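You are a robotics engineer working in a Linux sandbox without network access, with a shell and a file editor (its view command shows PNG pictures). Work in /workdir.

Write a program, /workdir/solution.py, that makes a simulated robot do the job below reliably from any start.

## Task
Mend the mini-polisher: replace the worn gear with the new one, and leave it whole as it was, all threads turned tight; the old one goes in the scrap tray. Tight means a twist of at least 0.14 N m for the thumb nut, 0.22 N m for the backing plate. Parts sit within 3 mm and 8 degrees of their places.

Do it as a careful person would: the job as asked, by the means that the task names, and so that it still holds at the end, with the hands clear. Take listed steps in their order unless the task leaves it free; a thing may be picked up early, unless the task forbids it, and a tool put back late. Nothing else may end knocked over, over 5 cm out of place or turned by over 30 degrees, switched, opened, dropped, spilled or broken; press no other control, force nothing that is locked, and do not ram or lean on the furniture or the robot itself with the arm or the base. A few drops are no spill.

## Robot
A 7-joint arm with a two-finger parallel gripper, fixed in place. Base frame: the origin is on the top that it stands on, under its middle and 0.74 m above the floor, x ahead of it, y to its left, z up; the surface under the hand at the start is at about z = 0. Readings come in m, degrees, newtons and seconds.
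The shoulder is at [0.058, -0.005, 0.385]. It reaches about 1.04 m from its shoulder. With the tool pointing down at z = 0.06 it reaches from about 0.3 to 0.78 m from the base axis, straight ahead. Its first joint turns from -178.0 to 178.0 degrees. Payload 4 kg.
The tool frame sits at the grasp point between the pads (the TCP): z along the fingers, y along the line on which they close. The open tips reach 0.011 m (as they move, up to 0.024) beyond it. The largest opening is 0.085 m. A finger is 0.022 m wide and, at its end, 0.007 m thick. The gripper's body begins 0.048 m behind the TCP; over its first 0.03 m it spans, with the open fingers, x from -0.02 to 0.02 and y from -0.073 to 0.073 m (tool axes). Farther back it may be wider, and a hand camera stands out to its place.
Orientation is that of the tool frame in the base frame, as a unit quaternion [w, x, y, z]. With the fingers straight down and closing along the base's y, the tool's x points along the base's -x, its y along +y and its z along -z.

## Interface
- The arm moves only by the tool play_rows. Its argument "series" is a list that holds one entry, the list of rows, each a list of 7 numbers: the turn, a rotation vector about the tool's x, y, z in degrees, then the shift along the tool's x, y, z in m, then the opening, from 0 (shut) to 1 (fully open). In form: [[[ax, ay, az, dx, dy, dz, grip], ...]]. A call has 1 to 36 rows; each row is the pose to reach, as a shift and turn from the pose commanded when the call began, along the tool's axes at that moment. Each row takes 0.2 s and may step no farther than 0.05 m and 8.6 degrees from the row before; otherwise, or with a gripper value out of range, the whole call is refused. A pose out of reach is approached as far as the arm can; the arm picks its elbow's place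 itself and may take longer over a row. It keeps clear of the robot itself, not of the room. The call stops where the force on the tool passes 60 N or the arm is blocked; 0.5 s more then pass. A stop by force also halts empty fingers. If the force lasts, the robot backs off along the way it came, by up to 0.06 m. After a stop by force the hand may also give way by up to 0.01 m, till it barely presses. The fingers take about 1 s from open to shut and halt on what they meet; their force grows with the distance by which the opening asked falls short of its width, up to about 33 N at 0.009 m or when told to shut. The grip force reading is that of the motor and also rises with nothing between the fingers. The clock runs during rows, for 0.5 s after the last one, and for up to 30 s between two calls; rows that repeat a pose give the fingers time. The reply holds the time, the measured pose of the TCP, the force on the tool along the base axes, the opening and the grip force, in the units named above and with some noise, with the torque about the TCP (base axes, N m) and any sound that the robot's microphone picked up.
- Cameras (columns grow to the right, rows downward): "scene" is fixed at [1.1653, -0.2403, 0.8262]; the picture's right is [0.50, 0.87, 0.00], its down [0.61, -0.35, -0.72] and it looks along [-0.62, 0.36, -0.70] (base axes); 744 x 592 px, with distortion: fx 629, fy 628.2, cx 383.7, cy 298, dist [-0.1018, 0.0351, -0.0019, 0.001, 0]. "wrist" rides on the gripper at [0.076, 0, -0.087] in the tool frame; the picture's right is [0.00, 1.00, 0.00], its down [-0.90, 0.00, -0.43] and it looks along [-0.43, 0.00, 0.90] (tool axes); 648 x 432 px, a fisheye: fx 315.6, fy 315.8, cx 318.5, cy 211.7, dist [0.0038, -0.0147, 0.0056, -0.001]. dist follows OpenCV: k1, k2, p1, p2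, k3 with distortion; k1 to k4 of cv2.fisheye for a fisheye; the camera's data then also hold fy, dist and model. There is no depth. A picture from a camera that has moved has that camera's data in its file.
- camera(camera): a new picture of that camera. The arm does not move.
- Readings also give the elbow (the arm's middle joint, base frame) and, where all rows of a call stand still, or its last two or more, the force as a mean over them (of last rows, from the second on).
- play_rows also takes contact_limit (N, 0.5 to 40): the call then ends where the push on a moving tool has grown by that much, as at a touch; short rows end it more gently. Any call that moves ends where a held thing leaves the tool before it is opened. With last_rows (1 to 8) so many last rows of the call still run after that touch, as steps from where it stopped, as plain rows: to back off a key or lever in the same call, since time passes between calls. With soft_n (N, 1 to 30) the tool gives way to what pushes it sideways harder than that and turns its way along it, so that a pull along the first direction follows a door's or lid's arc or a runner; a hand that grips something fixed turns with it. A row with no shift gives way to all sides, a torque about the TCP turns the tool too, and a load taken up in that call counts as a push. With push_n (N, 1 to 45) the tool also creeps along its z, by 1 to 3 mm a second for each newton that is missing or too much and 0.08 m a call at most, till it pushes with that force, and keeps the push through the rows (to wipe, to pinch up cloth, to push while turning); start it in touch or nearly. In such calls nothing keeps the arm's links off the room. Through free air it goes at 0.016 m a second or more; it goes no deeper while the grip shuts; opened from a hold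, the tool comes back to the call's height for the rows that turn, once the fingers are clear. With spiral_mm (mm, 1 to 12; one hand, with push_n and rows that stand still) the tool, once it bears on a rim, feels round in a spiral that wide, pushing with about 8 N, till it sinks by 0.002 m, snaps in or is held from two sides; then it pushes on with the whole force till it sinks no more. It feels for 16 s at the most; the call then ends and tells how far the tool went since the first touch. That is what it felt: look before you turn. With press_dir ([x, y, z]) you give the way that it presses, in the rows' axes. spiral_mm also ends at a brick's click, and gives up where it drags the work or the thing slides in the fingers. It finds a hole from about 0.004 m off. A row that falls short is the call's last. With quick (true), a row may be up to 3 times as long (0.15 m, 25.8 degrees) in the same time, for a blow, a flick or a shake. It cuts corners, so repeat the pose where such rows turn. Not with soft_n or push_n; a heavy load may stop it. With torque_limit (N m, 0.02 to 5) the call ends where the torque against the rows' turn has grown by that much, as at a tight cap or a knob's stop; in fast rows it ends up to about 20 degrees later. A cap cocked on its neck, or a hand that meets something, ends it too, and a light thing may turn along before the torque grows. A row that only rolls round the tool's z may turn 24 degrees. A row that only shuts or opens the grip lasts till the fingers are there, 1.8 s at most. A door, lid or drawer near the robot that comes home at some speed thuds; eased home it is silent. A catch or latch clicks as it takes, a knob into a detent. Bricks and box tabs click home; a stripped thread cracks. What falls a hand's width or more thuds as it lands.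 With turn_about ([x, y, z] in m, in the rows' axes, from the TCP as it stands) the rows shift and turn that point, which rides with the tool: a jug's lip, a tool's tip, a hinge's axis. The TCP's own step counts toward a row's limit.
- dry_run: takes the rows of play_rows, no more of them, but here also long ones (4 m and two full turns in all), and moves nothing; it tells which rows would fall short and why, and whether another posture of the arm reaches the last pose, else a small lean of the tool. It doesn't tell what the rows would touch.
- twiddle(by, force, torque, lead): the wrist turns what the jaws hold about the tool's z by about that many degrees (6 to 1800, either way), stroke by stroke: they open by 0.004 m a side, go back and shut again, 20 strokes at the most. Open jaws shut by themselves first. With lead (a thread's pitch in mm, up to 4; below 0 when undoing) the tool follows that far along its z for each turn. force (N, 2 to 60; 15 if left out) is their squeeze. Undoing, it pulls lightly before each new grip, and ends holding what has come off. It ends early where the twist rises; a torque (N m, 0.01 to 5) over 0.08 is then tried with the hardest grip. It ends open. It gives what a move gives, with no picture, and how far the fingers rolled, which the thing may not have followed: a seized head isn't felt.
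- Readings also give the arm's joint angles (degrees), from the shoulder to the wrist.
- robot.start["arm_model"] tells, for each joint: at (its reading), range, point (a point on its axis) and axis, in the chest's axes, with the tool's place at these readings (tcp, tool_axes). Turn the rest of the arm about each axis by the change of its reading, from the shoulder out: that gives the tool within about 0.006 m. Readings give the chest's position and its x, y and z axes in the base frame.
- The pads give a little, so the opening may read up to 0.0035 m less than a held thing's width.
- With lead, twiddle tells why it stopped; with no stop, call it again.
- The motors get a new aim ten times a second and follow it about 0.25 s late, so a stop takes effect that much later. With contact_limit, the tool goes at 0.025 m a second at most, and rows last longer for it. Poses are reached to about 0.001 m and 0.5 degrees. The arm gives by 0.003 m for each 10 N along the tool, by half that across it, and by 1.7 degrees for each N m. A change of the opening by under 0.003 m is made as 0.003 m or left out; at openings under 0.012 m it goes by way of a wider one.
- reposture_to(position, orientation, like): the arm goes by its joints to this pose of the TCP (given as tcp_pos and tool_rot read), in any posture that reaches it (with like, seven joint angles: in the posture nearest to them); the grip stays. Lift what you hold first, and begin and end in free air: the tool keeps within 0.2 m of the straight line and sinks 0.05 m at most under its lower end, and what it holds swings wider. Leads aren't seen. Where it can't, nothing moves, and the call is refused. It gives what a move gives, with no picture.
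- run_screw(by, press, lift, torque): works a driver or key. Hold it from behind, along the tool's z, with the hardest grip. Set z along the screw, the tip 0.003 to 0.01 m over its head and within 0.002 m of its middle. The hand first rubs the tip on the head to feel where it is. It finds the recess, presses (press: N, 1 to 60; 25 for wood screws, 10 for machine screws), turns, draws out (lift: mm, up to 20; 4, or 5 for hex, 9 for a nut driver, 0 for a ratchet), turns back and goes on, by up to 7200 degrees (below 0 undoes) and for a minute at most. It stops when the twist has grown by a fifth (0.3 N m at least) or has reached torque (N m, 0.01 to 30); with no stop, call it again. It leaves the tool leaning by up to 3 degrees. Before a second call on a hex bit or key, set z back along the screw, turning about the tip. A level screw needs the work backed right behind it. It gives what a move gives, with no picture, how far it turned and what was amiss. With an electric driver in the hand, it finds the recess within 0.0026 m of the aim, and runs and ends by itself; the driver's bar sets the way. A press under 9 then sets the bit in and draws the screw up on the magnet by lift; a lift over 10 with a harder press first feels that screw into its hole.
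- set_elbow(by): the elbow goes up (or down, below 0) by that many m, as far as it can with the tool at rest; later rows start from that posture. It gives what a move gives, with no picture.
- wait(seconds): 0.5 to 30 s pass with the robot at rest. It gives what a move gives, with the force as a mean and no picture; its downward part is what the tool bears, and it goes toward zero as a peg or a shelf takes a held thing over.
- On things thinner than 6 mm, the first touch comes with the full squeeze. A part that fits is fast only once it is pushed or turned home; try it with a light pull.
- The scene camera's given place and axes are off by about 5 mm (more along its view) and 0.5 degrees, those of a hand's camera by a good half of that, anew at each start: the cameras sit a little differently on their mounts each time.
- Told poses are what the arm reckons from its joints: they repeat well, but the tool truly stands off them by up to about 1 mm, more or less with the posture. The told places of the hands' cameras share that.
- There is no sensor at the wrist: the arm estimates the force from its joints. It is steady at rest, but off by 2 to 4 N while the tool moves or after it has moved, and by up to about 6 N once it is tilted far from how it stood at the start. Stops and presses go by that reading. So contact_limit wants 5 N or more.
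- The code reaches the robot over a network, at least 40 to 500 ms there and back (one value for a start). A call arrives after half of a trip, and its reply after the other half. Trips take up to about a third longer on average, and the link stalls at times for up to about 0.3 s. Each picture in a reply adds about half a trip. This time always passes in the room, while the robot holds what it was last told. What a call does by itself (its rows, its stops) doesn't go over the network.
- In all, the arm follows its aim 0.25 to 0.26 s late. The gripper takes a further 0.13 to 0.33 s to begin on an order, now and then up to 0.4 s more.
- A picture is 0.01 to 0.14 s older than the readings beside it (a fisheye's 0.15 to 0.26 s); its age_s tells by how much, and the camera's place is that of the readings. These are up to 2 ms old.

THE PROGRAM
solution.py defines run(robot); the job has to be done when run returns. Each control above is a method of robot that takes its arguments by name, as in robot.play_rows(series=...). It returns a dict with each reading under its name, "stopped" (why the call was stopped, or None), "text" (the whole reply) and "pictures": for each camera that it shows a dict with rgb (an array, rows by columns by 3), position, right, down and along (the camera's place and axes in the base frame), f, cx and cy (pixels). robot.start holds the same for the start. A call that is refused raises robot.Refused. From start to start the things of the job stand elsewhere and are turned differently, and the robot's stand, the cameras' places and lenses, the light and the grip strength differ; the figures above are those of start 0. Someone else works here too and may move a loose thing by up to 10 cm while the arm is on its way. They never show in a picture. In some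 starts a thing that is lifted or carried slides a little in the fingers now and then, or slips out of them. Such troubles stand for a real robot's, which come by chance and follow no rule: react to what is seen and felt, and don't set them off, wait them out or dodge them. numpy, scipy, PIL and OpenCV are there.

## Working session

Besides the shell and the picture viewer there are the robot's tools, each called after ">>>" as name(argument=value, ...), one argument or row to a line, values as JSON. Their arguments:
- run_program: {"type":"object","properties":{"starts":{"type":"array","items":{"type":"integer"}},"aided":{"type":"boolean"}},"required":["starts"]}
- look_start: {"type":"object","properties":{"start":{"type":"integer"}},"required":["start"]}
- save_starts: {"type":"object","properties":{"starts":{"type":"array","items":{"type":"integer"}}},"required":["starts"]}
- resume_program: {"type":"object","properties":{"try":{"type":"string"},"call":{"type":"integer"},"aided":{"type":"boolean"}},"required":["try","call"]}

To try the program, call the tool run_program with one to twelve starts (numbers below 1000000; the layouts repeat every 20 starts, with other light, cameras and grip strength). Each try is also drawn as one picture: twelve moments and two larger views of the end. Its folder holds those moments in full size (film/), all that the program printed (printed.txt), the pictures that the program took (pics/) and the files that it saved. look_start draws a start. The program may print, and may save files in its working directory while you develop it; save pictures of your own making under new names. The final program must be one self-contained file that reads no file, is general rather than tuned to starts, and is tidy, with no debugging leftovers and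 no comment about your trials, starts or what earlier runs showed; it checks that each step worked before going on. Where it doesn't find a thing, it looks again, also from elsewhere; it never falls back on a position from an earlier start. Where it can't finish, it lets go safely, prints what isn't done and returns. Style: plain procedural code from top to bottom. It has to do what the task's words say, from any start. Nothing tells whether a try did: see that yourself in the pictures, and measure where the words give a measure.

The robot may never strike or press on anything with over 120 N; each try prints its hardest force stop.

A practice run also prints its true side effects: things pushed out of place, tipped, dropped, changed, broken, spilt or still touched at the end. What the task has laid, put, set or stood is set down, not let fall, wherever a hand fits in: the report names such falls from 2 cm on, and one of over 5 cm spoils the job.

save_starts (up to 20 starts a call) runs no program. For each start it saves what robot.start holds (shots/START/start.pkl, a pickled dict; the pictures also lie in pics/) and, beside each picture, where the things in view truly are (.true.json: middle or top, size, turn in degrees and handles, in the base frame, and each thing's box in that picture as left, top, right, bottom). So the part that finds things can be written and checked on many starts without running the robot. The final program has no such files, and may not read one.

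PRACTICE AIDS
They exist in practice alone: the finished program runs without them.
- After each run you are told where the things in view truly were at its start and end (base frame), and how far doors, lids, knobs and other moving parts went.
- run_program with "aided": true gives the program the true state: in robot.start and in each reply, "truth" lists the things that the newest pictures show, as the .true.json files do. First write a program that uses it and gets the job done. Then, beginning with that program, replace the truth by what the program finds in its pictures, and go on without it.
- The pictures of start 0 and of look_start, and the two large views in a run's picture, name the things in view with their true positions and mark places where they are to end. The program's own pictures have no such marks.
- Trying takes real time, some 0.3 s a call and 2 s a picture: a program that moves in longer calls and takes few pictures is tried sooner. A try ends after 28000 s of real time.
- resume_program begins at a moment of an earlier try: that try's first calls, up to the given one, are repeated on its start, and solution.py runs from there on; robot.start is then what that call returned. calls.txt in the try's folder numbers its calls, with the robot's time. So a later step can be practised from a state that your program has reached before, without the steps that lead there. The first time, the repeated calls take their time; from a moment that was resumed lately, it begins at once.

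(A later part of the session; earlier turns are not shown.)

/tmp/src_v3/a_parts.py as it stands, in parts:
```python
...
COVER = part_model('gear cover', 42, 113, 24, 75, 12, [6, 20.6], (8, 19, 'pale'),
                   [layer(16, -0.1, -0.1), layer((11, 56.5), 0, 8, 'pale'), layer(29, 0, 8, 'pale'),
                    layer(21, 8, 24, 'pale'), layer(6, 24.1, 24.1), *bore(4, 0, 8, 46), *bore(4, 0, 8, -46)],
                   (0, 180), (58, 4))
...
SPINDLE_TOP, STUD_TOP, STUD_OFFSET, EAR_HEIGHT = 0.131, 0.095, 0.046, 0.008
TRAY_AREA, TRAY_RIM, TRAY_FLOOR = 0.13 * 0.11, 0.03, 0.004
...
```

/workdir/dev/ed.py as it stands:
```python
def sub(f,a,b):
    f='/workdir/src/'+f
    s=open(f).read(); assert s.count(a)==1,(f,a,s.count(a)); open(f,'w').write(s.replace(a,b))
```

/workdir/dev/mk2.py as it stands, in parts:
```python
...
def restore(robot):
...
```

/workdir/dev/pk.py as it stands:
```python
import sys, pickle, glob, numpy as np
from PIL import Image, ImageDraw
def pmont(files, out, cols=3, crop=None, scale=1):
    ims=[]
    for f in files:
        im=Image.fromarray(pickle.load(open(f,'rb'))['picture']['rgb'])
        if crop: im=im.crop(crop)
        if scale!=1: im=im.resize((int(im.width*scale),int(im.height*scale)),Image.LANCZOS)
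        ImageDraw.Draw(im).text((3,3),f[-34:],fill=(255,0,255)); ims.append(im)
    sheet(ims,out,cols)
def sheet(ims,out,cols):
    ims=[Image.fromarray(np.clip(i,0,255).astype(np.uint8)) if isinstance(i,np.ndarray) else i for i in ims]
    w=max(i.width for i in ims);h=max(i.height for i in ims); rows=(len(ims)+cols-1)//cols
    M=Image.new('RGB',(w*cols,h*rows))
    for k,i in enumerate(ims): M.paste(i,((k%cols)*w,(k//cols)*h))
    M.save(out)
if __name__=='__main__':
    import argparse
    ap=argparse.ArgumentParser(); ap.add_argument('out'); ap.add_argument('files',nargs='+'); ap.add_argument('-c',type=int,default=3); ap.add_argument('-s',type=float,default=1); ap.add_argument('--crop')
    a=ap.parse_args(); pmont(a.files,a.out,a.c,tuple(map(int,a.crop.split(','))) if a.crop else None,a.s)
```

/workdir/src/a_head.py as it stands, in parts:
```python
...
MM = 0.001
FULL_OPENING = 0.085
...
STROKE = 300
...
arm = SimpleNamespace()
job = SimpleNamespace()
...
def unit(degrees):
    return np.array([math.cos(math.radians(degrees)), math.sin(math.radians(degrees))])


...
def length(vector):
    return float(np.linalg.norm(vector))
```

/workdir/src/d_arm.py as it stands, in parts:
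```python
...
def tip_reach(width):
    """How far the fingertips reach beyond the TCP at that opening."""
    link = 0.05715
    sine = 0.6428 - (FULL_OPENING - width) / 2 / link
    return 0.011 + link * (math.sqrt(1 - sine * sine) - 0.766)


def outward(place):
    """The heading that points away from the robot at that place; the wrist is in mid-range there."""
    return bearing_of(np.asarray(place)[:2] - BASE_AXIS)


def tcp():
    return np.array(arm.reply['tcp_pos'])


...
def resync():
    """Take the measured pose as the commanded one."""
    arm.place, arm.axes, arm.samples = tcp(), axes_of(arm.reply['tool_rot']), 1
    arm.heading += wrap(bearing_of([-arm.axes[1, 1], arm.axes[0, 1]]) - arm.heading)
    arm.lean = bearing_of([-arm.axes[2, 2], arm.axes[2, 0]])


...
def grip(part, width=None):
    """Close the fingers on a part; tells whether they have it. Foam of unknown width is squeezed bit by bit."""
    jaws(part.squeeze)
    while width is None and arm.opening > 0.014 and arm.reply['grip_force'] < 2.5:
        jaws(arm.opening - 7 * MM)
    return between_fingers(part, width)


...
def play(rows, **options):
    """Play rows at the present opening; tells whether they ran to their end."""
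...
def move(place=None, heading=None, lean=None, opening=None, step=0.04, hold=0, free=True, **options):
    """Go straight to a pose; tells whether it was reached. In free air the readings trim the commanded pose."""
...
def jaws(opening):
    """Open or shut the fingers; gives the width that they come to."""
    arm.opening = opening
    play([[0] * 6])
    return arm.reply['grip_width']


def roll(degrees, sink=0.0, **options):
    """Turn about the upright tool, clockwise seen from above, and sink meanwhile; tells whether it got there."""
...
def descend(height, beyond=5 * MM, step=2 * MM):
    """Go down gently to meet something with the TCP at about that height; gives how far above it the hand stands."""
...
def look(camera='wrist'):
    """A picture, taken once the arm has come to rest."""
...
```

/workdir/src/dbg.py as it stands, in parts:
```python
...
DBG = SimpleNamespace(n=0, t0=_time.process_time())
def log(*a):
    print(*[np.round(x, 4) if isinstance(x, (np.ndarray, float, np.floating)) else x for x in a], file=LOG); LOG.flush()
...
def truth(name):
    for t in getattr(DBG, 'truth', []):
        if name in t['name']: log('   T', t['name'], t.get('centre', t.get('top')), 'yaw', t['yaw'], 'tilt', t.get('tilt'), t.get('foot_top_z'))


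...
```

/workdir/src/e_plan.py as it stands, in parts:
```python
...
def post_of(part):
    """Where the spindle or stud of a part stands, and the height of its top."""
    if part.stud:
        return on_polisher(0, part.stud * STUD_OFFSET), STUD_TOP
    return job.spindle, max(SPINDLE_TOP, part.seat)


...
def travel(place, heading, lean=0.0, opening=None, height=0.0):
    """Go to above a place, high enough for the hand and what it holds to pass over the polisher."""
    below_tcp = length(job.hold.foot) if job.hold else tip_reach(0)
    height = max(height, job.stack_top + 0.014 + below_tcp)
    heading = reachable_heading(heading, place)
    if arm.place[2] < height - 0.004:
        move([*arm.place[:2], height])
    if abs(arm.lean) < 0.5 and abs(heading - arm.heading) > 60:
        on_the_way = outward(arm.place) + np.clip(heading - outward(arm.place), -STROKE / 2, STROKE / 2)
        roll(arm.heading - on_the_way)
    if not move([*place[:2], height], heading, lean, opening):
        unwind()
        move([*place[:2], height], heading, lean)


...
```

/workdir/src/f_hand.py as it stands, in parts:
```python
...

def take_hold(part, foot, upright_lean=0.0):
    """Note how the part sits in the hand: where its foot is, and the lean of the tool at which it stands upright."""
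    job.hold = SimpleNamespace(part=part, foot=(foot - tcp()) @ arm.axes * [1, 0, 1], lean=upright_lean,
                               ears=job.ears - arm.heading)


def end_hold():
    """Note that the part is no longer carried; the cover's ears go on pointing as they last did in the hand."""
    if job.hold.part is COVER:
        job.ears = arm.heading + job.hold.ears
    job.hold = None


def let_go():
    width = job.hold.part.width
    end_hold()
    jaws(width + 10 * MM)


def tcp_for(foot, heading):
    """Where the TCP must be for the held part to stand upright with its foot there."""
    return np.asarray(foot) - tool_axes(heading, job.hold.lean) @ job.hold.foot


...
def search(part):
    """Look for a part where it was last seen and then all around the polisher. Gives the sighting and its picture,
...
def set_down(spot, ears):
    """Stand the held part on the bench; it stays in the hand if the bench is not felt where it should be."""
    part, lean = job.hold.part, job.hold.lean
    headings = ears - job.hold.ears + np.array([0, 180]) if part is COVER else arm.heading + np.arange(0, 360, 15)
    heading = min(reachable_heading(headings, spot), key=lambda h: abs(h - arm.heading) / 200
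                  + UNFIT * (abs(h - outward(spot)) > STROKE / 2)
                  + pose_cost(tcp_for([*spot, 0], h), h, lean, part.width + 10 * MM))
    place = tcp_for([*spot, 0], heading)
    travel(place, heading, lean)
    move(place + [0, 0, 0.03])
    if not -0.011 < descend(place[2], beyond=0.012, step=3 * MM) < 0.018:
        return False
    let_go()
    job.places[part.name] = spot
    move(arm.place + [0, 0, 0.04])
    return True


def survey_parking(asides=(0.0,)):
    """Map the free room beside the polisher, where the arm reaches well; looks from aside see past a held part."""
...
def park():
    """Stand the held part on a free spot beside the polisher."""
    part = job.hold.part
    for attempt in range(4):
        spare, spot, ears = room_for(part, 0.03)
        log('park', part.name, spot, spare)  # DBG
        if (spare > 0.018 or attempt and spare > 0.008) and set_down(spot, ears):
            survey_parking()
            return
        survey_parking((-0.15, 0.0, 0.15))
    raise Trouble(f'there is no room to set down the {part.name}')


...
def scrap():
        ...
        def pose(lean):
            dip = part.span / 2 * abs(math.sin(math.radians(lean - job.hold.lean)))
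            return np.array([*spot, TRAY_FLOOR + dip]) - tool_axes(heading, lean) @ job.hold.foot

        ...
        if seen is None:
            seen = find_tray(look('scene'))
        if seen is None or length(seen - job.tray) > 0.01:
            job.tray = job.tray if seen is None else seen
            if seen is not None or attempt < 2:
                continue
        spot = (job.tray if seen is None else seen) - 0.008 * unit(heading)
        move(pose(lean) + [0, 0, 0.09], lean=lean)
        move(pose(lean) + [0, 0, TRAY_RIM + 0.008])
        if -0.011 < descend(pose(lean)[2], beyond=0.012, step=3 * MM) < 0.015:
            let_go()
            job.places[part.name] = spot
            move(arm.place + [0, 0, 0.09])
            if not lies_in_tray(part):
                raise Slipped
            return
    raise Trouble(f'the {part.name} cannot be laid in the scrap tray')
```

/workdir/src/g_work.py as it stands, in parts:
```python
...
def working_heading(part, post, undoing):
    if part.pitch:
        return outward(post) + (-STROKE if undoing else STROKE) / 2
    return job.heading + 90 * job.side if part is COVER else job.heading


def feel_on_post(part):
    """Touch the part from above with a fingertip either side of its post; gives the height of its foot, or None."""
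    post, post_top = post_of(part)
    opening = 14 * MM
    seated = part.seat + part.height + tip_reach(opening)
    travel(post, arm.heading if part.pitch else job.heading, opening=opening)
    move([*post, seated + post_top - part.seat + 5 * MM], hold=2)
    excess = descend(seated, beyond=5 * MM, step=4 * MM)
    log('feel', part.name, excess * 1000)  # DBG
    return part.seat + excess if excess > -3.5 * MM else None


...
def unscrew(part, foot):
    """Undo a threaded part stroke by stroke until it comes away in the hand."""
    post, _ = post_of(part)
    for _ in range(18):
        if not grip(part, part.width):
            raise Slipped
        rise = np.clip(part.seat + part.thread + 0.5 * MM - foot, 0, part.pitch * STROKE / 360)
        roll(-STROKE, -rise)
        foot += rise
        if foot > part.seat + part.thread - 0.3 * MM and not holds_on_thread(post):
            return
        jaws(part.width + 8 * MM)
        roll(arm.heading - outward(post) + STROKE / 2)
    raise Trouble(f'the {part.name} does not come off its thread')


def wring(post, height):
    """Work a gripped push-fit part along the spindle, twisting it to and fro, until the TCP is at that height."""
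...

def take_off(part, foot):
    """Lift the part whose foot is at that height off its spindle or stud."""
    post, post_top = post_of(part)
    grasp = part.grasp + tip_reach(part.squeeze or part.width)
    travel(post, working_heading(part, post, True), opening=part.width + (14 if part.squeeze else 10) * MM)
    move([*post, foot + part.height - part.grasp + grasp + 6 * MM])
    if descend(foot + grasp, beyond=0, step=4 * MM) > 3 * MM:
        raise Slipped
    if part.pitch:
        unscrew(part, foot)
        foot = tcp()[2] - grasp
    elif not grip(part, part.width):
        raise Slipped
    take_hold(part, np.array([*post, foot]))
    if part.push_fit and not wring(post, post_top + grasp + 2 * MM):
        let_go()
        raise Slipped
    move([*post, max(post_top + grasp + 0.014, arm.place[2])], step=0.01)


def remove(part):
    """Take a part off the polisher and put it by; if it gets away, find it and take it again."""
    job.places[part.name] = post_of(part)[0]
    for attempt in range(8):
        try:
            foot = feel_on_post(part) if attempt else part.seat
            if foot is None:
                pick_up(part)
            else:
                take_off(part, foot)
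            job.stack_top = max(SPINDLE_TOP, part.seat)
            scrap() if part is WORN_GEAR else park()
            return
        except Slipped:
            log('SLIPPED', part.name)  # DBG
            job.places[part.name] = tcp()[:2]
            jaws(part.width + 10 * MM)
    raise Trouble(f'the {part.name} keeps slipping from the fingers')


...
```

View /tmp/a.png

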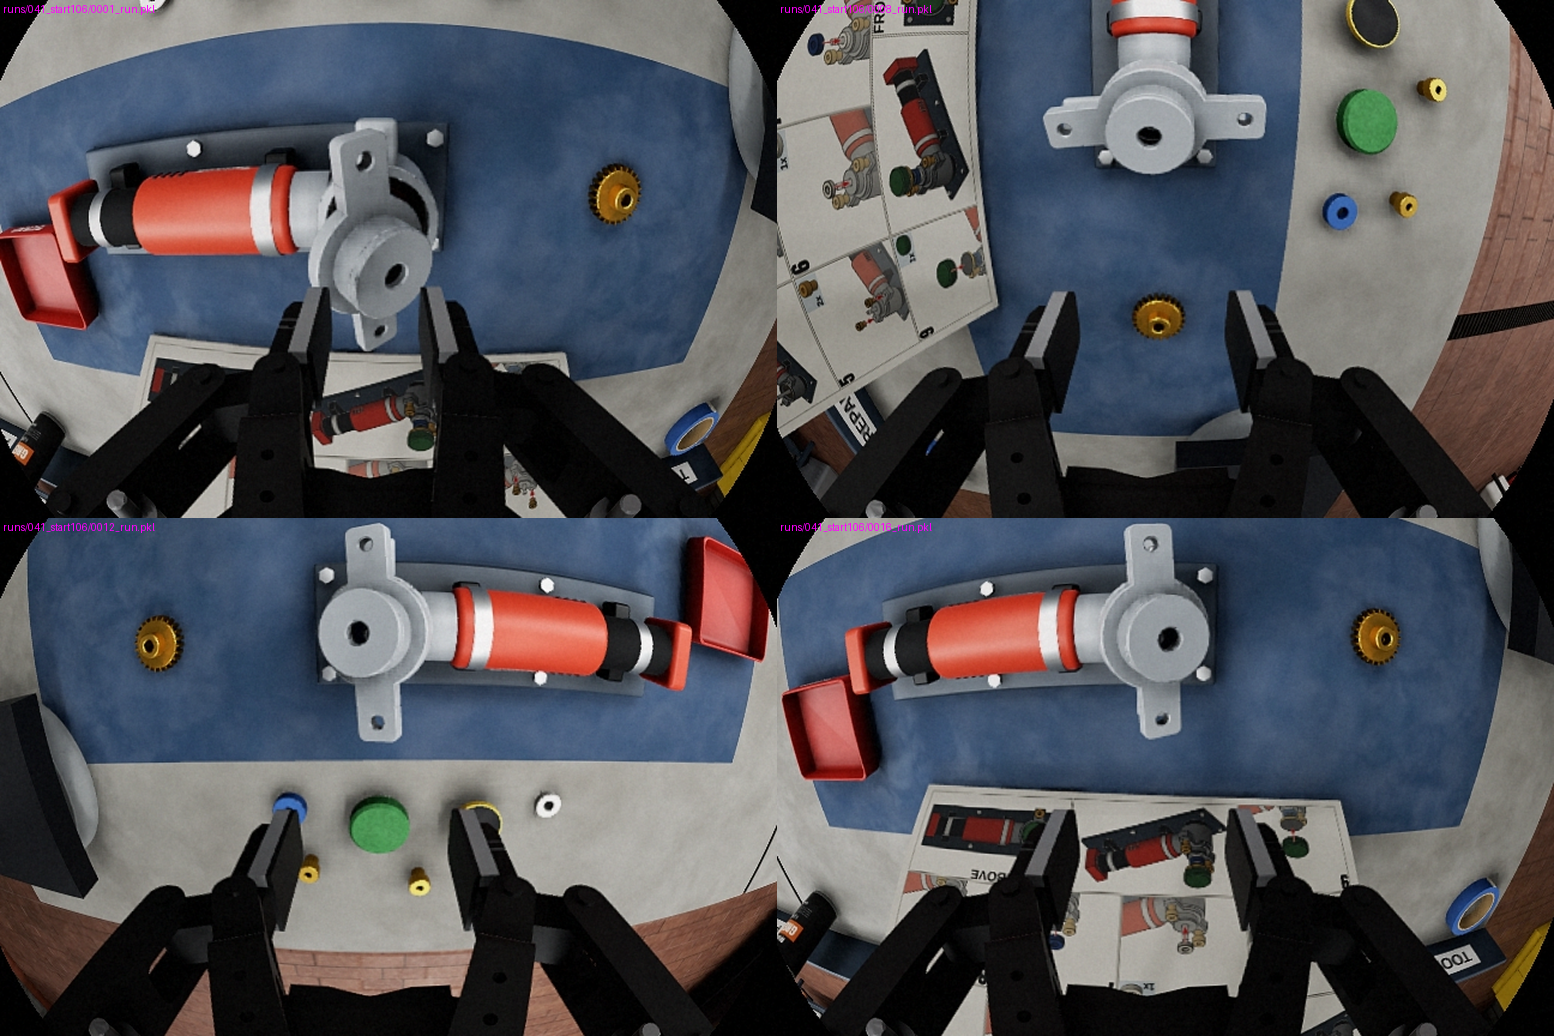

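>>> resume_program(
  try="039_start106",
  call=241,
  aided=true,
)

```text
start 106: the program ran to its end; ended at 502 s after 32 calls; force stops 0; side effects: none; picture: runs/042_start106/film.png
truly, at the start (base frame, m): new gear middle [0.138, -0.244, 0.011], turned -85.0 degrees; gear cover middle [0.14, -0.44, 0.087], turned -90.0 degrees; grease seal middle [0.14, -0.44, 0.103], turned -90.0 degrees; dust collar middle [0.14, -0.44, 0.113], turned -90.0 degrees; foam pad middle [0.14, -0.44, 0.154], turned -90.0 degrees; thumb nut middle [0.094, -0.44, 0.096], turned -90.0 degrees; thumb nut middle [0.186, -0.44, 0.096], turned -90.0 degrees; backing plate middle [0.14, -0.44, 0.13], turned -90.0 degrees; scrap tray top [0.21, -0.805, 0.004], turned -90.0 degrees
truly, at the end (base frame, m): new gear middle [0.138, -0.244, 0.011], turned -85.0 degrees; ball bearing middle [0.14, -0.44, 0.09], turned -90.0 degrees; gear cover middle [0.138, -0.434, 0.118], turned -73.0 degrees; grease seal middle [-0.026, -0.607, 0.004], turned -90.0 degrees; dust collar middle [-0.028, -0.355, 0.006], turned -90.0 degrees; foam pad middle [-0.041, -0.44, 0.011], turned -82.0 degrees; thumb nut middle [-0.092, -0.369, 0.013], turned 110.0 degrees; thumb nut middle [-0.109, -0.48, 0.013], turned 106.0 degrees; backing plate middle [-0.038, -0.53, 0.012], turned 1.0 degrees; worn gear middle [0.14, -0.44, 0.074], turned -90.0 degrees; scrap tray top [0.21, -0.805, 0.004], turned -90.0 degrees; leaflet middle [0.387, -0.469, 0.133], turned -93.0 degrees; scrap tray middle [0.21, -0.805, 0.015], turned -90.0 degrees
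```

```bash
cd /workdir && cat runs/042_start106/log.txt | cut -c1-230
```

```text
#1 jaws t 460.6 p [0.1407, -0.4404, 0.1799] a -180.0 F [0.65, -1.56, -1.52] Tz -0.1 w 0.0524 gf 0.1 J [-39, 69, -50] 
#2 roll<travel<feel_on_post t 462.4 p [0.1408, -0.4404, 0.1802] a -89.7 F [-1.0, 0.3, -0.4] Tz -0.08 w 0.0524 gf 0.1 J [-77, 4, -7] 
#3 move<travel<feel_on_post t 463.8 p [0.1395, -0.4403, 0.1692] a -89.8 F [0.6, -0.6, 1.9] Tz -0.01 w 0.0143 gf 0.1 J [-77, 4, -7] 
#4 move<feel_on_post t 465.0 p [0.1402, -0.4406, 0.1845] a -89.8 F [-0.63, -2.18, 0.06] Tz -0.14 w 0.0143 gf 0.0 J [-77, 4, -7] 
#5 move<descend<feel_on_post t 467.3 p [0.1403, -0.441, 0.1594] a -89.8 F [-1.5, -1.0, 4.1] Tz 0.14 w 0.0143 gf 0.0 J [-77, 4, -6] stopped in row 8: the force on the tool changed by as much as was asked; the commanded pose now lie
#6 move<descend<feel_on_post t 468.6 p [0.1403, -0.441, 0.1593] a -89.8 F [-1.67, 0.05, 7.87] Tz 0.14 w 0.0143 gf 0.1 J [-77, 4, -6] 
#7 move<descend<feel_on_post t 469.4 p [0.1403, -0.441, 0.1594] a -89.8 F [-1.4, -1.1, 4.0] Tz 0.15 w 0.0143 gf 0.1 J [-77, 4, -6] 
feel gear cover 36.0403
#8 PIC 0008_run wrist
   T gear cover [0.141, -0.432, 0.123] yaw -84.0 tilt 0 [0.111, 0.135]
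#9 move<travel<take_off t 470.4 p [0.1398, -0.4402, 0.1696] a -89.8 F [-0.7, -2.0, -0.6] Tz -0.18 w 0.0143 gf 0.0 J [-77, 4, -6] 
#10 roll<travel<take_off t 472.8 p [0.1394, -0.4401, 0.1688] a -180.0 F [0.1, 0.3, 1.1] Tz 0.01 w 0.0143 gf 0.0 J [-46, 55, -57] 
#11 move<travel<take_off t 474.2 p [0.1394, -0.4401, 0.1688] a -180.0 F [0.1, 0.2, 1.1] Tz -0.01 w 0.0524 gf 0.0 J [-46, 55, -57] 
#12 move<take_off t 475.0 p [0.1394, -0.4406, 0.1635] a -180.0 F [-1.2, -1.1, 2.5] Tz 0.04 w 0.0524 gf 0.1 J [-46, 54, -56] 
#13 move<descend<take_off t 476.7 p [0.1391, -0.4405, 0.1448] a -180.0 F [1.0, -0.3, 2.1] Tz 0.07 w 0.0524 gf 0.1 J [-47, 53, -55] 
#14 jaws<grip<take_off t 479.8 p [0.1389, -0.4473, 0.1593] a 179.9 F [0.44, -0.5, 15.75] Tz -0.05 w 0.0 gf 35.6 J [-46, 54, -56] stopped in row 1: the held thing left the tool; the commanded pose is now the measured one
SLIPPED
#15 PIC 0015_run wrist
   T gear cover [0.137, -0.429, 0.123] yaw -76.0 tilt 1 [0.111, 0.136]
#16 jaws t 481.8 p [0.1393, -0.4472, 0.1592] a 179.9 F [-1.2, -3.13, 2.09] Tz -0.17 w 0.0524 gf 0.1 J [-46, 54, -56] 
#17 move<travel<feel_on_post t 482.6 p [0.1387, -0.4464, 0.1828] a 179.9 F [-1.0, -0.7, -0.6] Tz -0.15 w 0.0524 gf 0.1 J [-45, 56, -57] 
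#18 roll<travel<feel_on_post t 484.2 p [0.138, -0.4473, 0.1831] a -90.2 F [-0.6, -0.7, -0.2] Tz -0.1 w 0.0524 gf 0.1 J [-87, -10, -18] 
#19 move<travel<feel_on_post t 485.6 p [0.1386, -0.4462, 0.1808] a -89.8 F [0.2, -0.7, 1.3] Tz -0.11 w 0.0143 gf 0.0 J [-87, -10, -18] 
#20 move<feel_on_post t 486.8 p [0.1388, -0.4457, 0.1964] a -89.8 F [-0.55, -2.25, 1.19] Tz -0.23 w 0.0143 gf 0.0 J [-87, -10, -18] 
#21 move<descend<feel_on_post t 489.5 p [0.1385, -0.4464, 0.1629] a -89.8 F [-0.5, -1.5, 2.8] Tz 0.17 w 0.0143 gf 0.2 J [-86, -9, -18] stopped in row 11: the force on the tool changed by as much as was asked; the commanded pose no
#22 move<descend<feel_on_post t 490.7 p [0.1385, -0.4465, 0.1628] a -89.8 F [-0.83, -0.84, 5.95] Tz 0.16 w 0.0143 gf 0.5 J [-86, -9, -18] 
#23 move<descend<feel_on_post t 491.5 p [0.1385, -0.4465, 0.1629] a -89.8 F [-0.5, -1.6, 2.2] Tz 0.16 w 0.0143 gf 0.0 J [-86, -9, -18] 
feel gear cover 39.5403
#24 PIC 0024_run wrist
   T gear cover [0.139, -0.434, 0.118] yaw -75.0 tilt 44 [0.087, 0.149]
#25 move<travel<take_off t 492.6 p [0.1394, -0.4464, 0.1691] a -89.8 F [0.3, -2.7, 0.6] Tz -0.24 w 0.0143 gf 0.2 J [-86, -9, -18] 
#26 roll<travel<take_off t 494.4 p [0.1398, -0.4459, 0.1691] a 179.8 F [-0.1, -1.7, 1.5] Tz -0.07 w 0.0143 gf 0.0 J [-55, 38, -68] 
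#27 move<travel<take_off t 495.7 p [0.1392, -0.4451, 0.1691] a 179.9 F [-0.2, -2.1, 1.2] Tz -0.02 w 0.0524 gf 0.0 J [-55, 38, -68] 
#28 move<take_off t 496.5 p [0.1388, -0.4453, 0.1669] a 179.9 F [0.4, -3.1, 1.7] Tz 0.01 w 0.0524 gf 0.0 J [-55, 38, -68] 
#29 move<descend<take_off t 498.1 p [0.1394, -0.4454, 0.1486] a 179.9 F [-0.2, -1.6, 2.2] Tz 0.04 w 0.0524 gf 0.0 J [-56, 37, -67] 
#30 jaws<grip<take_off t 500.2 p [0.1402, -0.45, 0.1589] a 179.9 F [-0.11, -0.27, 11.24] Tz 0.0 w 0.0 gf 35.3 J [-56, 37, -67] stopped in row 1: the held thing left the tool; the commanded pose is now the measured one
SLIPPED
#31 PIC 0031_run wrist
   T gear cover [0.138, -0.43, 0.123] yaw -76.0 tilt 1 [0.111, 0.136]
#32 jaws t 502.1 p [0.1399, -0.4498, 0.1587] a 179.8 F [0.14, -3.31, 2.19] Tz 0.01 w 0.0524 gf 0.1 J [-56, 37, -67] 
```

```bash
cd /workdir && python3 - <<'E'
import re,glob,numpy as np
n=0;tot=0
for d in sorted(glob.glob('runs/0*_start*')):
    k=int(d[5:8])
    if k not in (19,21,22,27,37,38,40): continue
    try: L=open(d+'/log.txt').read().split('\n')
    except: continue
    tot+=1
    sp=None
    for i,l in enumerate(L):
        if l.startswith('calib'):
            sp=np.array([float(x) for x in re.search(r'\[(.*?)\]',l).group(1).split()[:2]])
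        if l.startswith('====='): step=l[6:]
        if l.startswith('#') and 'left the' in l and sp is not None:
            m=re.match(r'(#\d+) (\S+) t (\S+) p \[(.*?)\]',l); p=np.array(eval(m.group(4)))
            row=re.search(r'row (\d+)',l)
            n+=1
            print(d[5:],step[:28].ljust(28),m.group(2)[:28].ljust(28),'dist %.3f z %.3f'%(np.linalg.norm(p[:2]-sp),p[2]),row and row.group(1), 'thud' in L[i+1])
print(n,tot)
E
```

```text
021_start14 fit the gear cover           move<travel<bring_over       dist 0.392 z 0.178 4 False
021_start14 fit the gear cover           move<travel<bring_over       dist 0.387 z 0.157 4 False
021_start14 fit the right thumb nut      move<travel<bring_over       dist 0.045 z 0.184 7 False
021_start3 take off the foam pad        move<take_off<remove         dist 0.001 z 0.183 2 False
021_start3 fit the new gear             move<travel<set_down         dist 0.284 z 0.088 2 False
021_start3 fit the gear cover           move<travel<bring_over       dist 0.360 z 0.180 4 True
022_start10 take off the dust collar     move<descend<set_down        dist 0.233 z 0.036 7 False
022_start11 fit the grease seal          move<press_home<install      dist 0.001 z 0.133 1 False
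022_start17 take off the foam pad        move<take_off<remove         dist 0.000 z 0.184 2 False
022_start4 fit the left thumb nut       move<travel<bring_over       dist 0.258 z 0.185 4 False
022_start6 fit the grease seal          move<travel<bring_over       dist 0.119 z 0.170 3 True
022_start7 take off the foam pad        jaws<take_off<remove         dist 0.000 z 0.169 1 False
022_start7 take off the foam pad        move<take_off<remove         dist 0.000 z 0.183 2 False
022_start7 take off the foam pad        jaws<take_off<remove         dist 0.000 z 0.168 1 False
022_start7 fit the foam pad             jaws<pick_up<install         dist 0.199 z 0.027 1 False
022_start7 fit the foam pad             move<travel<bring_over       dist 0.198 z 0.184 4 True
027_start13 grease seal                  move<travel<fling            dist 0.249 z 0.219 7 True
027_start15 grease seal                  move<travel<fling            dist 0.109 z 0.220 6 True
027_start30 foam pad                     move<take_off<remove         dist 0.001 z 0.175 1 False
037_start45 take off the foam pad        jaws<grip<take_off           dist 0.001 z 0.169 1 False
037_start45 fit the foam pad             jaws<grip<grip_upright       dist 0.211 z 0.027 1 False
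037_start46 take off the foam pad        jaws<grip<take_off           dist 0.000 z 0.168 1 False
037_start46 take off the foam pad        move<travel<set_down         dist 0.116 z 0.182 4 False
037_start46 take off the foam pad        jaws<grip<stand_up           dist 0.317 z 0.043 1 False
037_start46 take off the foam pad        move<<genexpr><swing_down    dist 0.315 z 0.240 5 False
037_start46 take off the foam pad        jaws<grip<grip_upright       dist 0.211 z 0.026 1 False
037_start46 take off the left thumb nut  move<travel<set_down         dist 0.046 z 0.184 1 True
037_start46 take off the worn gear       move<take_off<remove         dist 0.001 z 0.183 9 False
037_start46 fit the gear cover           roll<travel<bring_over       dist 0.206 z 0.179 5 True
037_start46 fit the gear cover           move<travel<bring_over       dist 0.073 z 0.180 4 False
037_start46 fit the gear cover           move<travel<bring_over       dist 0.130 z 0.180 4 False
037_start46 fit the left thumb nut       move<travel<bring_over       dist 0.300 z 0.186 4 True
037_start48 take off the right thumb nut move<travel<set_down         dist 0.350 z 0.184 8 True
037_start49 take off the right thumb nut move<take_off<remove         dist 0.046 z 0.148 2 False
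037_start49 take off the left thumb nut  move<travel<set_down         dist 0.135 z 0.184 5 True
037_start58 fit the foam pad             move<travel<bring_over       dist 0.213 z 0.184 4 True
038_start40 fit the foam pad             jaws<grip<grip_upright       dist 0.181 z 0.026 1 False
038_start44 take off the foam pad        jaws<grip<take_off           dist 0.000 z 0.169 1 False
038_start47 fit the new gear             move<travel<bring_over       dist 0.129 z 0.183 4 True
038_start47 fit the backing plate        move<travel<bring_over       dist 0.072 z 0.179 5 True
038_start52 fit the foam pad             jaws<grip<grip_upright       dist 0.182 z 0.027 1 False
038_start53 take off the left thumb nut  move<travel<set_down         dist 0.040 z 0.184 1 True
038_start53 fit the gear cover           move<travel<bring_over       dist 0.303 z 0.180 4 True
038_start53 fit the foam pad             jaws<grip<grip_upright       dist 0.180 z 0.027 1 False
038_start56 take off the dust collar     move<travel<set_down         dist 0.231 z 0.170 6 True
038_start56 fit the left thumb nut       move<travel<bring_over       dist 0.261 z 0.184 4 False
038_start56 fit the left thumb nut       move<travel<bring_over       dist 0.326 z 0.185 4 True
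038_start56 fit the left thumb nut       move<<genexpr><swing_down    dist 0.355 z 0.241 6 True
038_start60 take off the ball bearing    move<travel<set_down         dist 0.175 z 0.170 5 True
038_start63 take off the foam pad        move<travel<set_down         dist 0.182 z 0.184 5 True
038_start63 take off the gear cover      move<travel<set_down         dist 0.219 z 0.179 6 True
038_start65 fit the foam pad             move<travel<bring_over       dist 0.027 z 0.183 5 True
040_start106 take off the foam pad        move<travel<set_down         dist 0.118 z 0.183 4 False
040_start106 take off the left thumb nut  move<travel<set_down         dist 0.041 z 0.183 1 True
040_start106 take off the left thumb nut  move<<genexpr><swing_down    dist 0.172 z 0.201 5 True
55 61
```

```bash
cd /workdir && python3 - <<'E'
exec(open('/workdir/dev/ed.py').read())
sub('d_arm.py', '''    play([[0] * 6])
    return arm.reply['grip_width']
''', '''    if not play([[0] * 6]):
        resync()
''')
sub('d_arm.py', '''    """Open or shut the fingers; gives the width that they come to."""
''', '')
sub('f_hand.py', '''def take_hold(part, foot, upright_lean=0.0):
    """Note how the part sits in the hand: where its foot is, and the lean of the tool at which it stands upright."""
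    job.hold = SimpleNamespace(part=part, foot=(foot - tcp()) @ arm.axes * [1, 0, 1], lean=upright_lean,
                               ears=job.ears - arm.heading)
''', '''def take_hold(part, foot, upright_lean=0.0, doubt=0.0):
    """Note how the part sits in the hand: where its foot is, by how much it may be higher than that, and the lean of
    the tool at which it stands upright."""
    job.hold = SimpleNamespace(part=part, foot=(foot - tcp()) @ arm.axes * [1, 0, 1], doubt=doubt, lean=upright_lean,
                               ears=job.ears - arm.heading)
''')
sub('f_hand.py', '''    if not -0.011 < descend(place[2], beyond=0.012, step=3 * MM) < 0.018:
''', '''    if not -0.011 < descend(place[2] - doubt, beyond=0.012, step=3 * MM) < 0.018 + doubt:
''')
sub('f_hand.py', '''    part, lean = job.hold.part, job.hold.lean
''', '''    part, lean, doubt = job.hold.part, job.hold.lean, job.hold.doubt
''')
sub('g_work.py', '''def remove(part):
''', '''def pluck(part, foot, turn):
    """Take a part that hangs askew on its post, wherever the wide open fingers meet it, and put it by."""
    post, _ = post_of(part)
    travel(post, job.heading + job.side * (90 - turn), opening=FULL_OPENING)
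    descend(max(foot - 4 * MM, part.seat + part.grasp) + tip_reach(part.width), beyond=0, step=4 * MM)
    if not grip(part) or arm.reply['grip_width'] < 12 * MM:
        raise Slipped
    take_hold(part, np.array([*post, part.seat]), doubt=max(0.0, foot - part.seat))
    move(arm.place + [0, 0, 0.05], step=0.01)
    park()


def remove(part):
''')
E
grep -n "= jaws\|(jaws\|if jaws\|jaws(.*) [<>]" src/*.py; sed -n '/^def jaws/,/^def roll/p' src/d_arm.py
cat > /tmp/b1.py <<'E'
def run(robot):
    restore(robot)
    part = COVER
    job.places = {'new gear': np.array([0.138, -0.244]), 'grease seal': np.array([-0.026, -0.607]), 'dust collar': np.array([-0.028, -0.355]), 'foam pad': np.array([-0.041, -0.44]), 'right thumb nut': np.array([-0.092, -0.369]), 'left thumb nut': np.array([-0.109, -0.48]), 'backing plate': np.array([-0.038, -0.53])}
    jaws(0.052)
    survey_parking()
    for attempt in range(3):
        try:
            foot = feel_on_post(part)
            look(); truth('cover')
            pluck(part, foot, 0)
            look(); truth('cover')
            break
        except Slipped:
            log('SLIPPED')
            look(); truth('cover')
            jaws(0.052)
E
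python3 dev/mk2.py /tmp/b1.py 039_start106:7:241
```

```text
def jaws(opening):
    arm.opening = opening
    if not play([[0] * 6]):
        resync()


def roll(degrees, sink=0.0, **options):
1582 lines
```

>>> resume_program(
  try="039_start106",
  call=241,
  aided=true,
)

```text
start 106: the program ran to its end; ended at 513 s after 37 calls; force stops 0; side effects: mini cover is still touched; picture: runs/043_start106/film.png
truly, at the start (base frame, m): new gear middle [0.138, -0.244, 0.011], turned -85.0 degrees; gear cover middle [0.14, -0.44, 0.087], turned -90.0 degrees; grease seal middle [0.14, -0.44, 0.103], turned -90.0 degrees; dust collar middle [0.14, -0.44, 0.113], turned -90.0 degrees; foam pad middle [0.14, -0.44, 0.154], turned -90.0 degrees; thumb nut middle [0.094, -0.44, 0.096], turned -90.0 degrees; thumb nut middle [0.186, -0.44, 0.096], turned -90.0 degrees; backing plate middle [0.14, -0.44, 0.13], turned -90.0 degrees; scrap tray top [0.21, -0.805, 0.004], turned -90.0 degrees
truly, at the end (base frame, m): new gear middle [0.138, -0.244, 0.011], turned -85.0 degrees; ball bearing middle [0.14, -0.44, 0.09], turned -90.0 degrees; gear cover middle [-0.099, -0.477, 0.272], turned -83.0 degrees; grease seal middle [-0.026, -0.607, 0.004], turned -90.0 degrees; dust collar middle [-0.028, -0.355, 0.006], turned -90.0 degrees; foam pad middle [-0.041, -0.44, 0.011], turned -82.0 degrees; thumb nut middle [-0.092, -0.369, 0.013], turned 110.0 degrees; thumb nut middle [-0.109, -0.48, 0.013], turned 106.0 degrees; backing plate middle [-0.038, -0.53, 0.012], turned 1.0 degrees; worn gear middle [0.14, -0.44, 0.074], turned -90.0 degrees; scrap tray top [0.21, -0.805, 0.004], turned -90.0 degrees
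```

```bash
cd /workdir && cat runs/043_start106/log.txt | cut -c1-200 | sed -n '8,80p'; python3 dev/pk.py /tmp/a.png $(ls runs/043_start106/*.pkl | tail -3) -c 3 -s 0.8
```

```text
#9 move<descend<feel_on_post t 474.4 p [0.1394, -0.4409, 0.1592] a -90.2 F [-1.2, -3.1, 3.3] Tz 0.18 w 0.0143 gf 0.0 J [-80, -1, -11] stopped in row 8: the force on the tool changed by as much as was 
#10 move<descend<feel_on_post t 475.6 p [0.1395, -0.4408, 0.1592] a -90.2 F [-1.91, -3.24, 6.46] Tz 0.19 w 0.0143 gf 0.4 J [-80, -1, -11] 
#11 move<descend<feel_on_post t 476.4 p [0.1395, -0.4407, 0.1593] a -90.0 F [-1.7, -3.1, 3.6] Tz 0.19 w 0.0143 gf 0.1 J [-80, -1, -11] 
feel gear cover 35.9403
#13 PIC 0013_run wrist
   T gear cover [0.141, -0.432, 0.123] yaw -84.0 tilt 0 [0.111, 0.135]
#14 move<travel<pluck t 478.4 p [0.1396, -0.4405, 0.1694] a -90.0 F [2.1, -2.1, 0.6] Tz -0.04 w 0.0143 gf 0.0 J [-80, -1, -10] 
#15 roll<travel<pluck t 480.2 p [0.1402, -0.4411, 0.1695] a 179.8 F [-0.3, 0.9, 1.1] Tz 0.03 w 0.0143 gf 0.1 J [-49, 48, -62] 
#16 move<travel<pluck t 482.0 p [0.1404, -0.4408, 0.1691] a 179.8 F [0.3, 0.7, 0.5] Tz 0.03 w 0.0853 gf 0.1 J [-50, 47, -62] 
#17 move<descend<pluck t 483.9 p [0.1397, -0.4405, 0.151] a 179.9 F [-0.5, -0.4, 0.7] Tz 0.01 w 0.0853 gf 0.0 J [-51, 46, -61] stopped in row 7: the force on the tool changed by as much as was asked; 
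#18 move<descend<pluck t 485.1 p [0.1398, -0.4404, 0.1481] a 179.8 F [-0.71, -0.5, 2.31] Tz 0.0 w 0.0853 gf 0.0 J [-51, 46, -61] 
#19 move<descend<pluck t 486.7 p [0.1401, -0.4404, 0.1282] a 179.8 F [-0.2, 0.4, 1.9] Tz -0.04 w 0.0853 gf 0.1 J [-52, 44, -59] 
#20 jaws<grip<pluck t 489.0 p [0.1401, -0.4404, 0.1287] a 179.8 F [-0.24, 0.48, 1.97] Tz -0.03 w 0.0543 gf 43.4 J [-52, 44, -59] 
#21 move<pluck t 490.7 p [0.1392, -0.4403, 0.1794] a 179.8 F [-1.1, -4.1, -2.1] Tz -0.24 w 0.0543 gf 43.5 J [-49, 48, -63] 
park gear cover [-0.102  -0.5907] 0.0302
#22 move<travel<set_down t 491.5 p [0.1392, -0.4409, 0.1983] a 179.9 F [0.0, -0.3, -2.0] Tz -0.11 w 0.0543 gf 43.4 J [-48, 50, -65] 
#23 roll<travel<set_down t 492.9 p [0.1405, -0.4407, 0.1985] a 130.4 F [-1.4, -1.3, -0.3] Tz 0.03 w 0.0543 gf 43.2 J [-38, 73, -100] 
#24 move<travel<set_down t 495.1 p [-0.1018, -0.591, 0.1983] a 105.2 F [-1.3, -0.9, 2.6] Tz -0.08 w 0.0543 gf 43.7 J [-79, 69, -117] 
#25 move<set_down<park t 496.4 p [-0.1023, -0.5909, 0.0845] a 105.2 F [1.3, -3.0, 1.0] Tz -0.13 w 0.0543 gf 43.2 J [-79, 65, -114] 
#26 move<descend<set_down t 501.1 p [-0.1025, -0.5908, 0.03] a 105.2 F [0.7, -1.8, 1.8] Tz 0.24 w 0.0543 gf 42.9 J [-80, 62, -113] stopped in row 21: the force on the tool changed by as much as was as
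#27 move<descend<set_down t 502.4 p [-0.1026, -0.5909, 0.03] a 105.3 F [0.92, -0.72, 5.23] Tz 0.27 w 0.0543 gf 43.7 J [-80, 62, -113] 
#28 move<descend<set_down t 503.2 p [-0.1025, -0.5909, 0.03] a 105.3 F [0.7, -2.0, 2.0] Tz 0.25 w 0.0543 gf 43.1 J [-80, 62, -113] 
#29 jaws<let_go<set_down t 504.5 p [-0.1025, -0.5908, 0.0299] a 105.2 F [0.93, -1.72, 2.57] Tz 0.12 w 0.0543 gf 21.2 J [-80, 62, -113] 
#30 move<set_down<park t 505.5 p [-0.1024, -0.5904, 0.0705] a 105.2 F [-0.1, -1.9, 1.4] Tz -0.13 w 0.0543 gf 20.5 J [-79, 64, -114] 
#31 move<travel<look_at t 507.3 p [-0.1019, -0.5904, 0.2801] a 105.2 F [-0.2, -1.5, 0.9] Tz -0.06 w 0.0543 gf 20.9 J [-80, 70, -121] 
#32 roll<travel<look_at t 509.0 p [-0.102, -0.5913, 0.2799] a 179.9 F [0.0, -2.0, 0.3] Tz 0.11 w 0.0543 gf 20.7 J [-98, 17, -67] 
#33 move<travel<look_at t 510.4 p [-0.0989, -0.4803, 0.2794] a 179.8 F [-3.1, -2.9, -0.2] Tz -0.07 w 0.0543 gf 20.7 J [-97, 19, -62] 
#35 PIC 0035_look_at wrist
#37 PIC 0037_run wrist
   T gear cover [-0.099, -0.477, 0.272] yaw -83.0 tilt 26 [0.243, 0.302]
```

View /tmp/a.png

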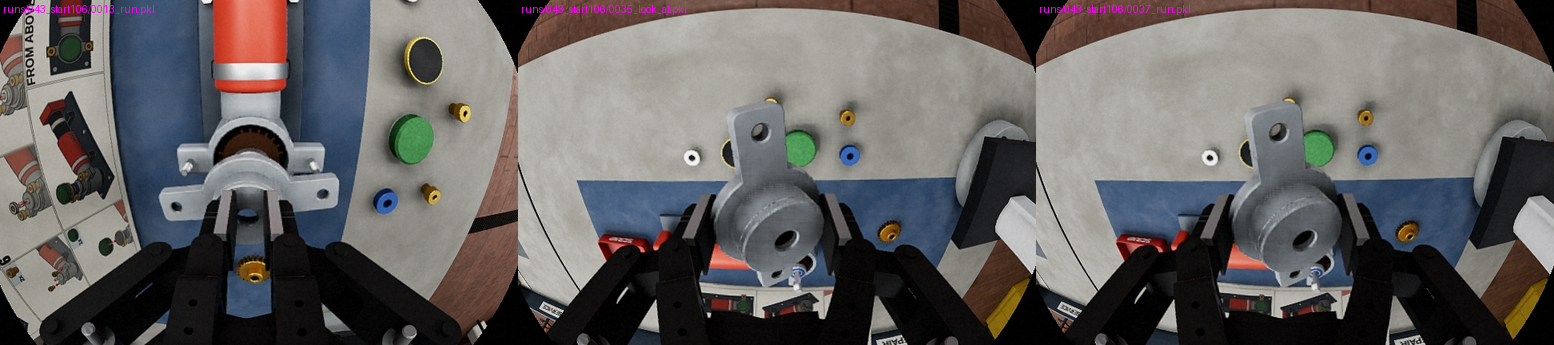

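```bash
cd /workdir && python3 - <<'E'
import re
exec(open('/workdir/dev/ed.py').read())
sub('f_hand.py', '''    """Note how the part sits in the hand: where its foot is, by how much it may be higher than that, and the lean of
    the tool at which it stands upright."""
''', '''    """Note how the part sits in the hand: where its foot is, the lean of the tool at which it stands upright, and
    how much lower it may hang if it was gripped askew."""
''')
sub('f_hand.py', '''    width = job.hold.part.width
    end_hold()
    jaws(width + 10 * MM)
''', '''    opening = max(job.hold.part.width, arm.reply['grip_width']) + (20 if job.hold.doubt else 10) * MM
    end_hold()
    jaws(opening)
''')
sub('f_hand.py', '''    move(place + [0, 0, 0.03])
    if not -0.011 < descend(place[2] - doubt, beyond=0.012, step=3 * MM) < 0.018 + doubt:
''', '''    move(place + [0, 0, 0.03 + doubt])
    if not -0.011 < descend(place[2], beyond=0.012, step=3 * MM) < 0.018 + doubt:
''')
sub('f_hand.py', '''    part = job.hold.part
    for attempt in range(6):
        heading = outward(job.tray)
''', '''    part, doubt = job.hold.part, job.hold.doubt
    for attempt in range(6):
        heading = outward(job.tray)
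''')
sub('f_hand.py', '''        move(pose(lean) + [0, 0, TRAY_RIM + 0.008])
        if -0.011 < descend(pose(lean)[2], beyond=0.012, step=3 * MM) < 0.015:
''', '''        move(pose(lean) + [0, 0, TRAY_RIM + 0.008 + doubt])
        if -0.011 < descend(pose(lean)[2], beyond=0.012, step=3 * MM) < 0.015 + doubt:
''')
sub('e_plan.py', "length(job.hold.foot) if job.hold else", "length(job.hold.foot) + job.hold.doubt if job.hold else")
s=open('src/g_work.py').read()
a=s.index('def take_off('); b=s.index('def remove(')
s=s[:a]+'''def grip_on_post(part, foot):
    """Grip a part that sits squarely on its post with its foot at that height; tells whether it does."""
    post, post_top = post_of(part)
    if foot > (post_top - 0.5 * MM if part.push_fit else part.seat + part.thread + 2.5 * MM):
        return False
    reach = tip_reach(part.squeeze or part.width)
    travel(post, working_heading(part, post, True), opening=part.width + (14 if part.squeeze else 10) * MM)
    move([*post, foot + part.height + reach + 6 * MM])
    return descend(foot + part.grasp + reach, beyond=0, step=4 * MM) < 3 * MM and grip(part, part.width)


def pluck(part, place, foot):
    """Lift a part that lies askew on the polisher, gripping it wherever the wide open fingers meet it."""
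    jaws(max(arm.opening, arm.reply['grip_width'] + 10 * MM))
    travel(place, job.heading + 90 * job.side, opening=FULL_OPENING, height=foot + part.height + 0.04)
    if descend(max(foot - 4 * MM, part.seat + part.grasp) + tip_reach(part.width), beyond=0, step=4 * MM) > 3 * MM:
        move(arm.place + [0, 0, tip_reach(0) - tip_reach(FULL_OPENING)], free=False)
    log('PLUCK', part.name, foot)  # DBG
    if not grip(part) or arm.reply['grip_width'] < 12 * MM:
        raise Slipped
    take_hold(part, np.array([*place, foot]), doubt=part.span / 3)
    if not move(arm.place + [0, 0, 0.06], step=0.01, contact_limit=35):
        let_go()
        raise Slipped


def take_off(part, foot):
    """Lift the part whose foot is at that height off its spindle or stud."""
    post, post_top = post_of(part)
    if not grip_on_post(part, foot):
        pluck(part, post, foot)
        return
    grasp = part.grasp + tip_reach(part.squeeze or part.width)
    if part.pitch:
        unscrew(part, foot)
        foot = tcp()[2] - grasp
    take_hold(part, np.array([*post, foot]))
    if part.push_fit and not wring(post, post_top + grasp + 2 * MM):
        let_go()
        raise Slipped
    move([*post, max(post_top + grasp + 0.014, arm.place[2])], step=0.01)


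'''+s[b:]
open('src/g_work.py','w').write(s)
sub('g_work.py', '''    """Undo a threaded part stroke by stroke until it comes away in the hand."""
    post, _ = post_of(part)
    for _ in range(18):
        if not grip(part, part.width):
            raise Slipped
        rise''', '''    """Undo the gripped part stroke by stroke until it comes away in the hand."""
    post, _ = post_of(part)
    for _ in range(18):
        rise''')
sub('g_work.py', '''        roll(arm.heading - outward(post) + STROKE / 2)
    raise''', '''        roll(arm.heading - outward(post) + STROKE / 2)
        if not grip(part, part.width):
            raise Slipped
    raise''')
sub('g_work.py', '''    travel(post, arm.heading if part.pitch else job.heading, opening=opening)
    move([*post, seated + post_top - part.seat + 5 * MM], hold=2)
''', '''    above = seated + post_top - part.seat + 5 * MM
    travel(post, arm.heading if part.pitch else job.heading, opening=opening, height=above)
    move([*post, above], hold=2)
''')
E
cat > /tmp/drop.py <<'E'
_take_off, _bring_over = take_off, bring_over
RNG = SimpleNamespace(g=None, left={})
def drop(part, phase):
    key = (part.name, phase)
    if RNG.g is None:
        RNG.g = np.random.default_rng(int(abs(job.mount).sum() * 1e7))
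    RNG.left.setdefault(key, 1)
    if RNG.left[key] <= 0 or not job.hold or job.hold.doubt or RNG.g.random() < SKIP:
        RNG.left[key] = 0
        return
    RNG.left[key] -= 1
    post, top = post_of(part)
    if RNG.g.random() < 0.65:
        off = RNG.g.uniform(0, 0.006) * unit(RNG.g.uniform(0, 360))
    else:
        off = RNG.g.uniform(0.006, 0.04) * unit(job.heading + 90 * job.side + RNG.g.uniform(-50, 50))
    foot = max(job.stack_top if phase == 'on' else max(SPINDLE_TOP, part.seat), top) + 0.014
    move(tcp_for([*post, foot], arm.heading))
    move(tcp_for([*(post + off), foot], arm.heading))
    let_go()
    arm.robot.wait(seconds=1.5)
    look()
    T = [t for t in DBG.truth if t['name'] in part.name]
    if part.stud:
        T = [t for t in T if all(length(np.array(t['centre'][:2]) - q) > 0.004 for n, q in job.places.items() if n != part.name and 'nut' in n)]
    def rel(t):
        d = np.array(t['centre'][:2]) - job.spindle
        return [round(1000 * float(d @ unit(job.heading))), round(1000 * float(d @ unit(job.heading + 90))), round(1000 * t['centre'][2])], t.get('tilt')
    log('DROP', phase, part.name, 'off', round(length(off) * 1000), '->', [rel(t) for t in T])
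    raise Slipped
def take_off(part, foot):
    _take_off(part, foot)
    drop(part, 'off')
def bring_over(part):
    ok = _bring_over(part)
    if ok: drop(part, 'on')
    return ok
SKIP = 0.3
E
python3 dev/build.py /tmp/drop.py; cp /tmp/drop.py dev/drop.py
```

```text
1604 lines
```

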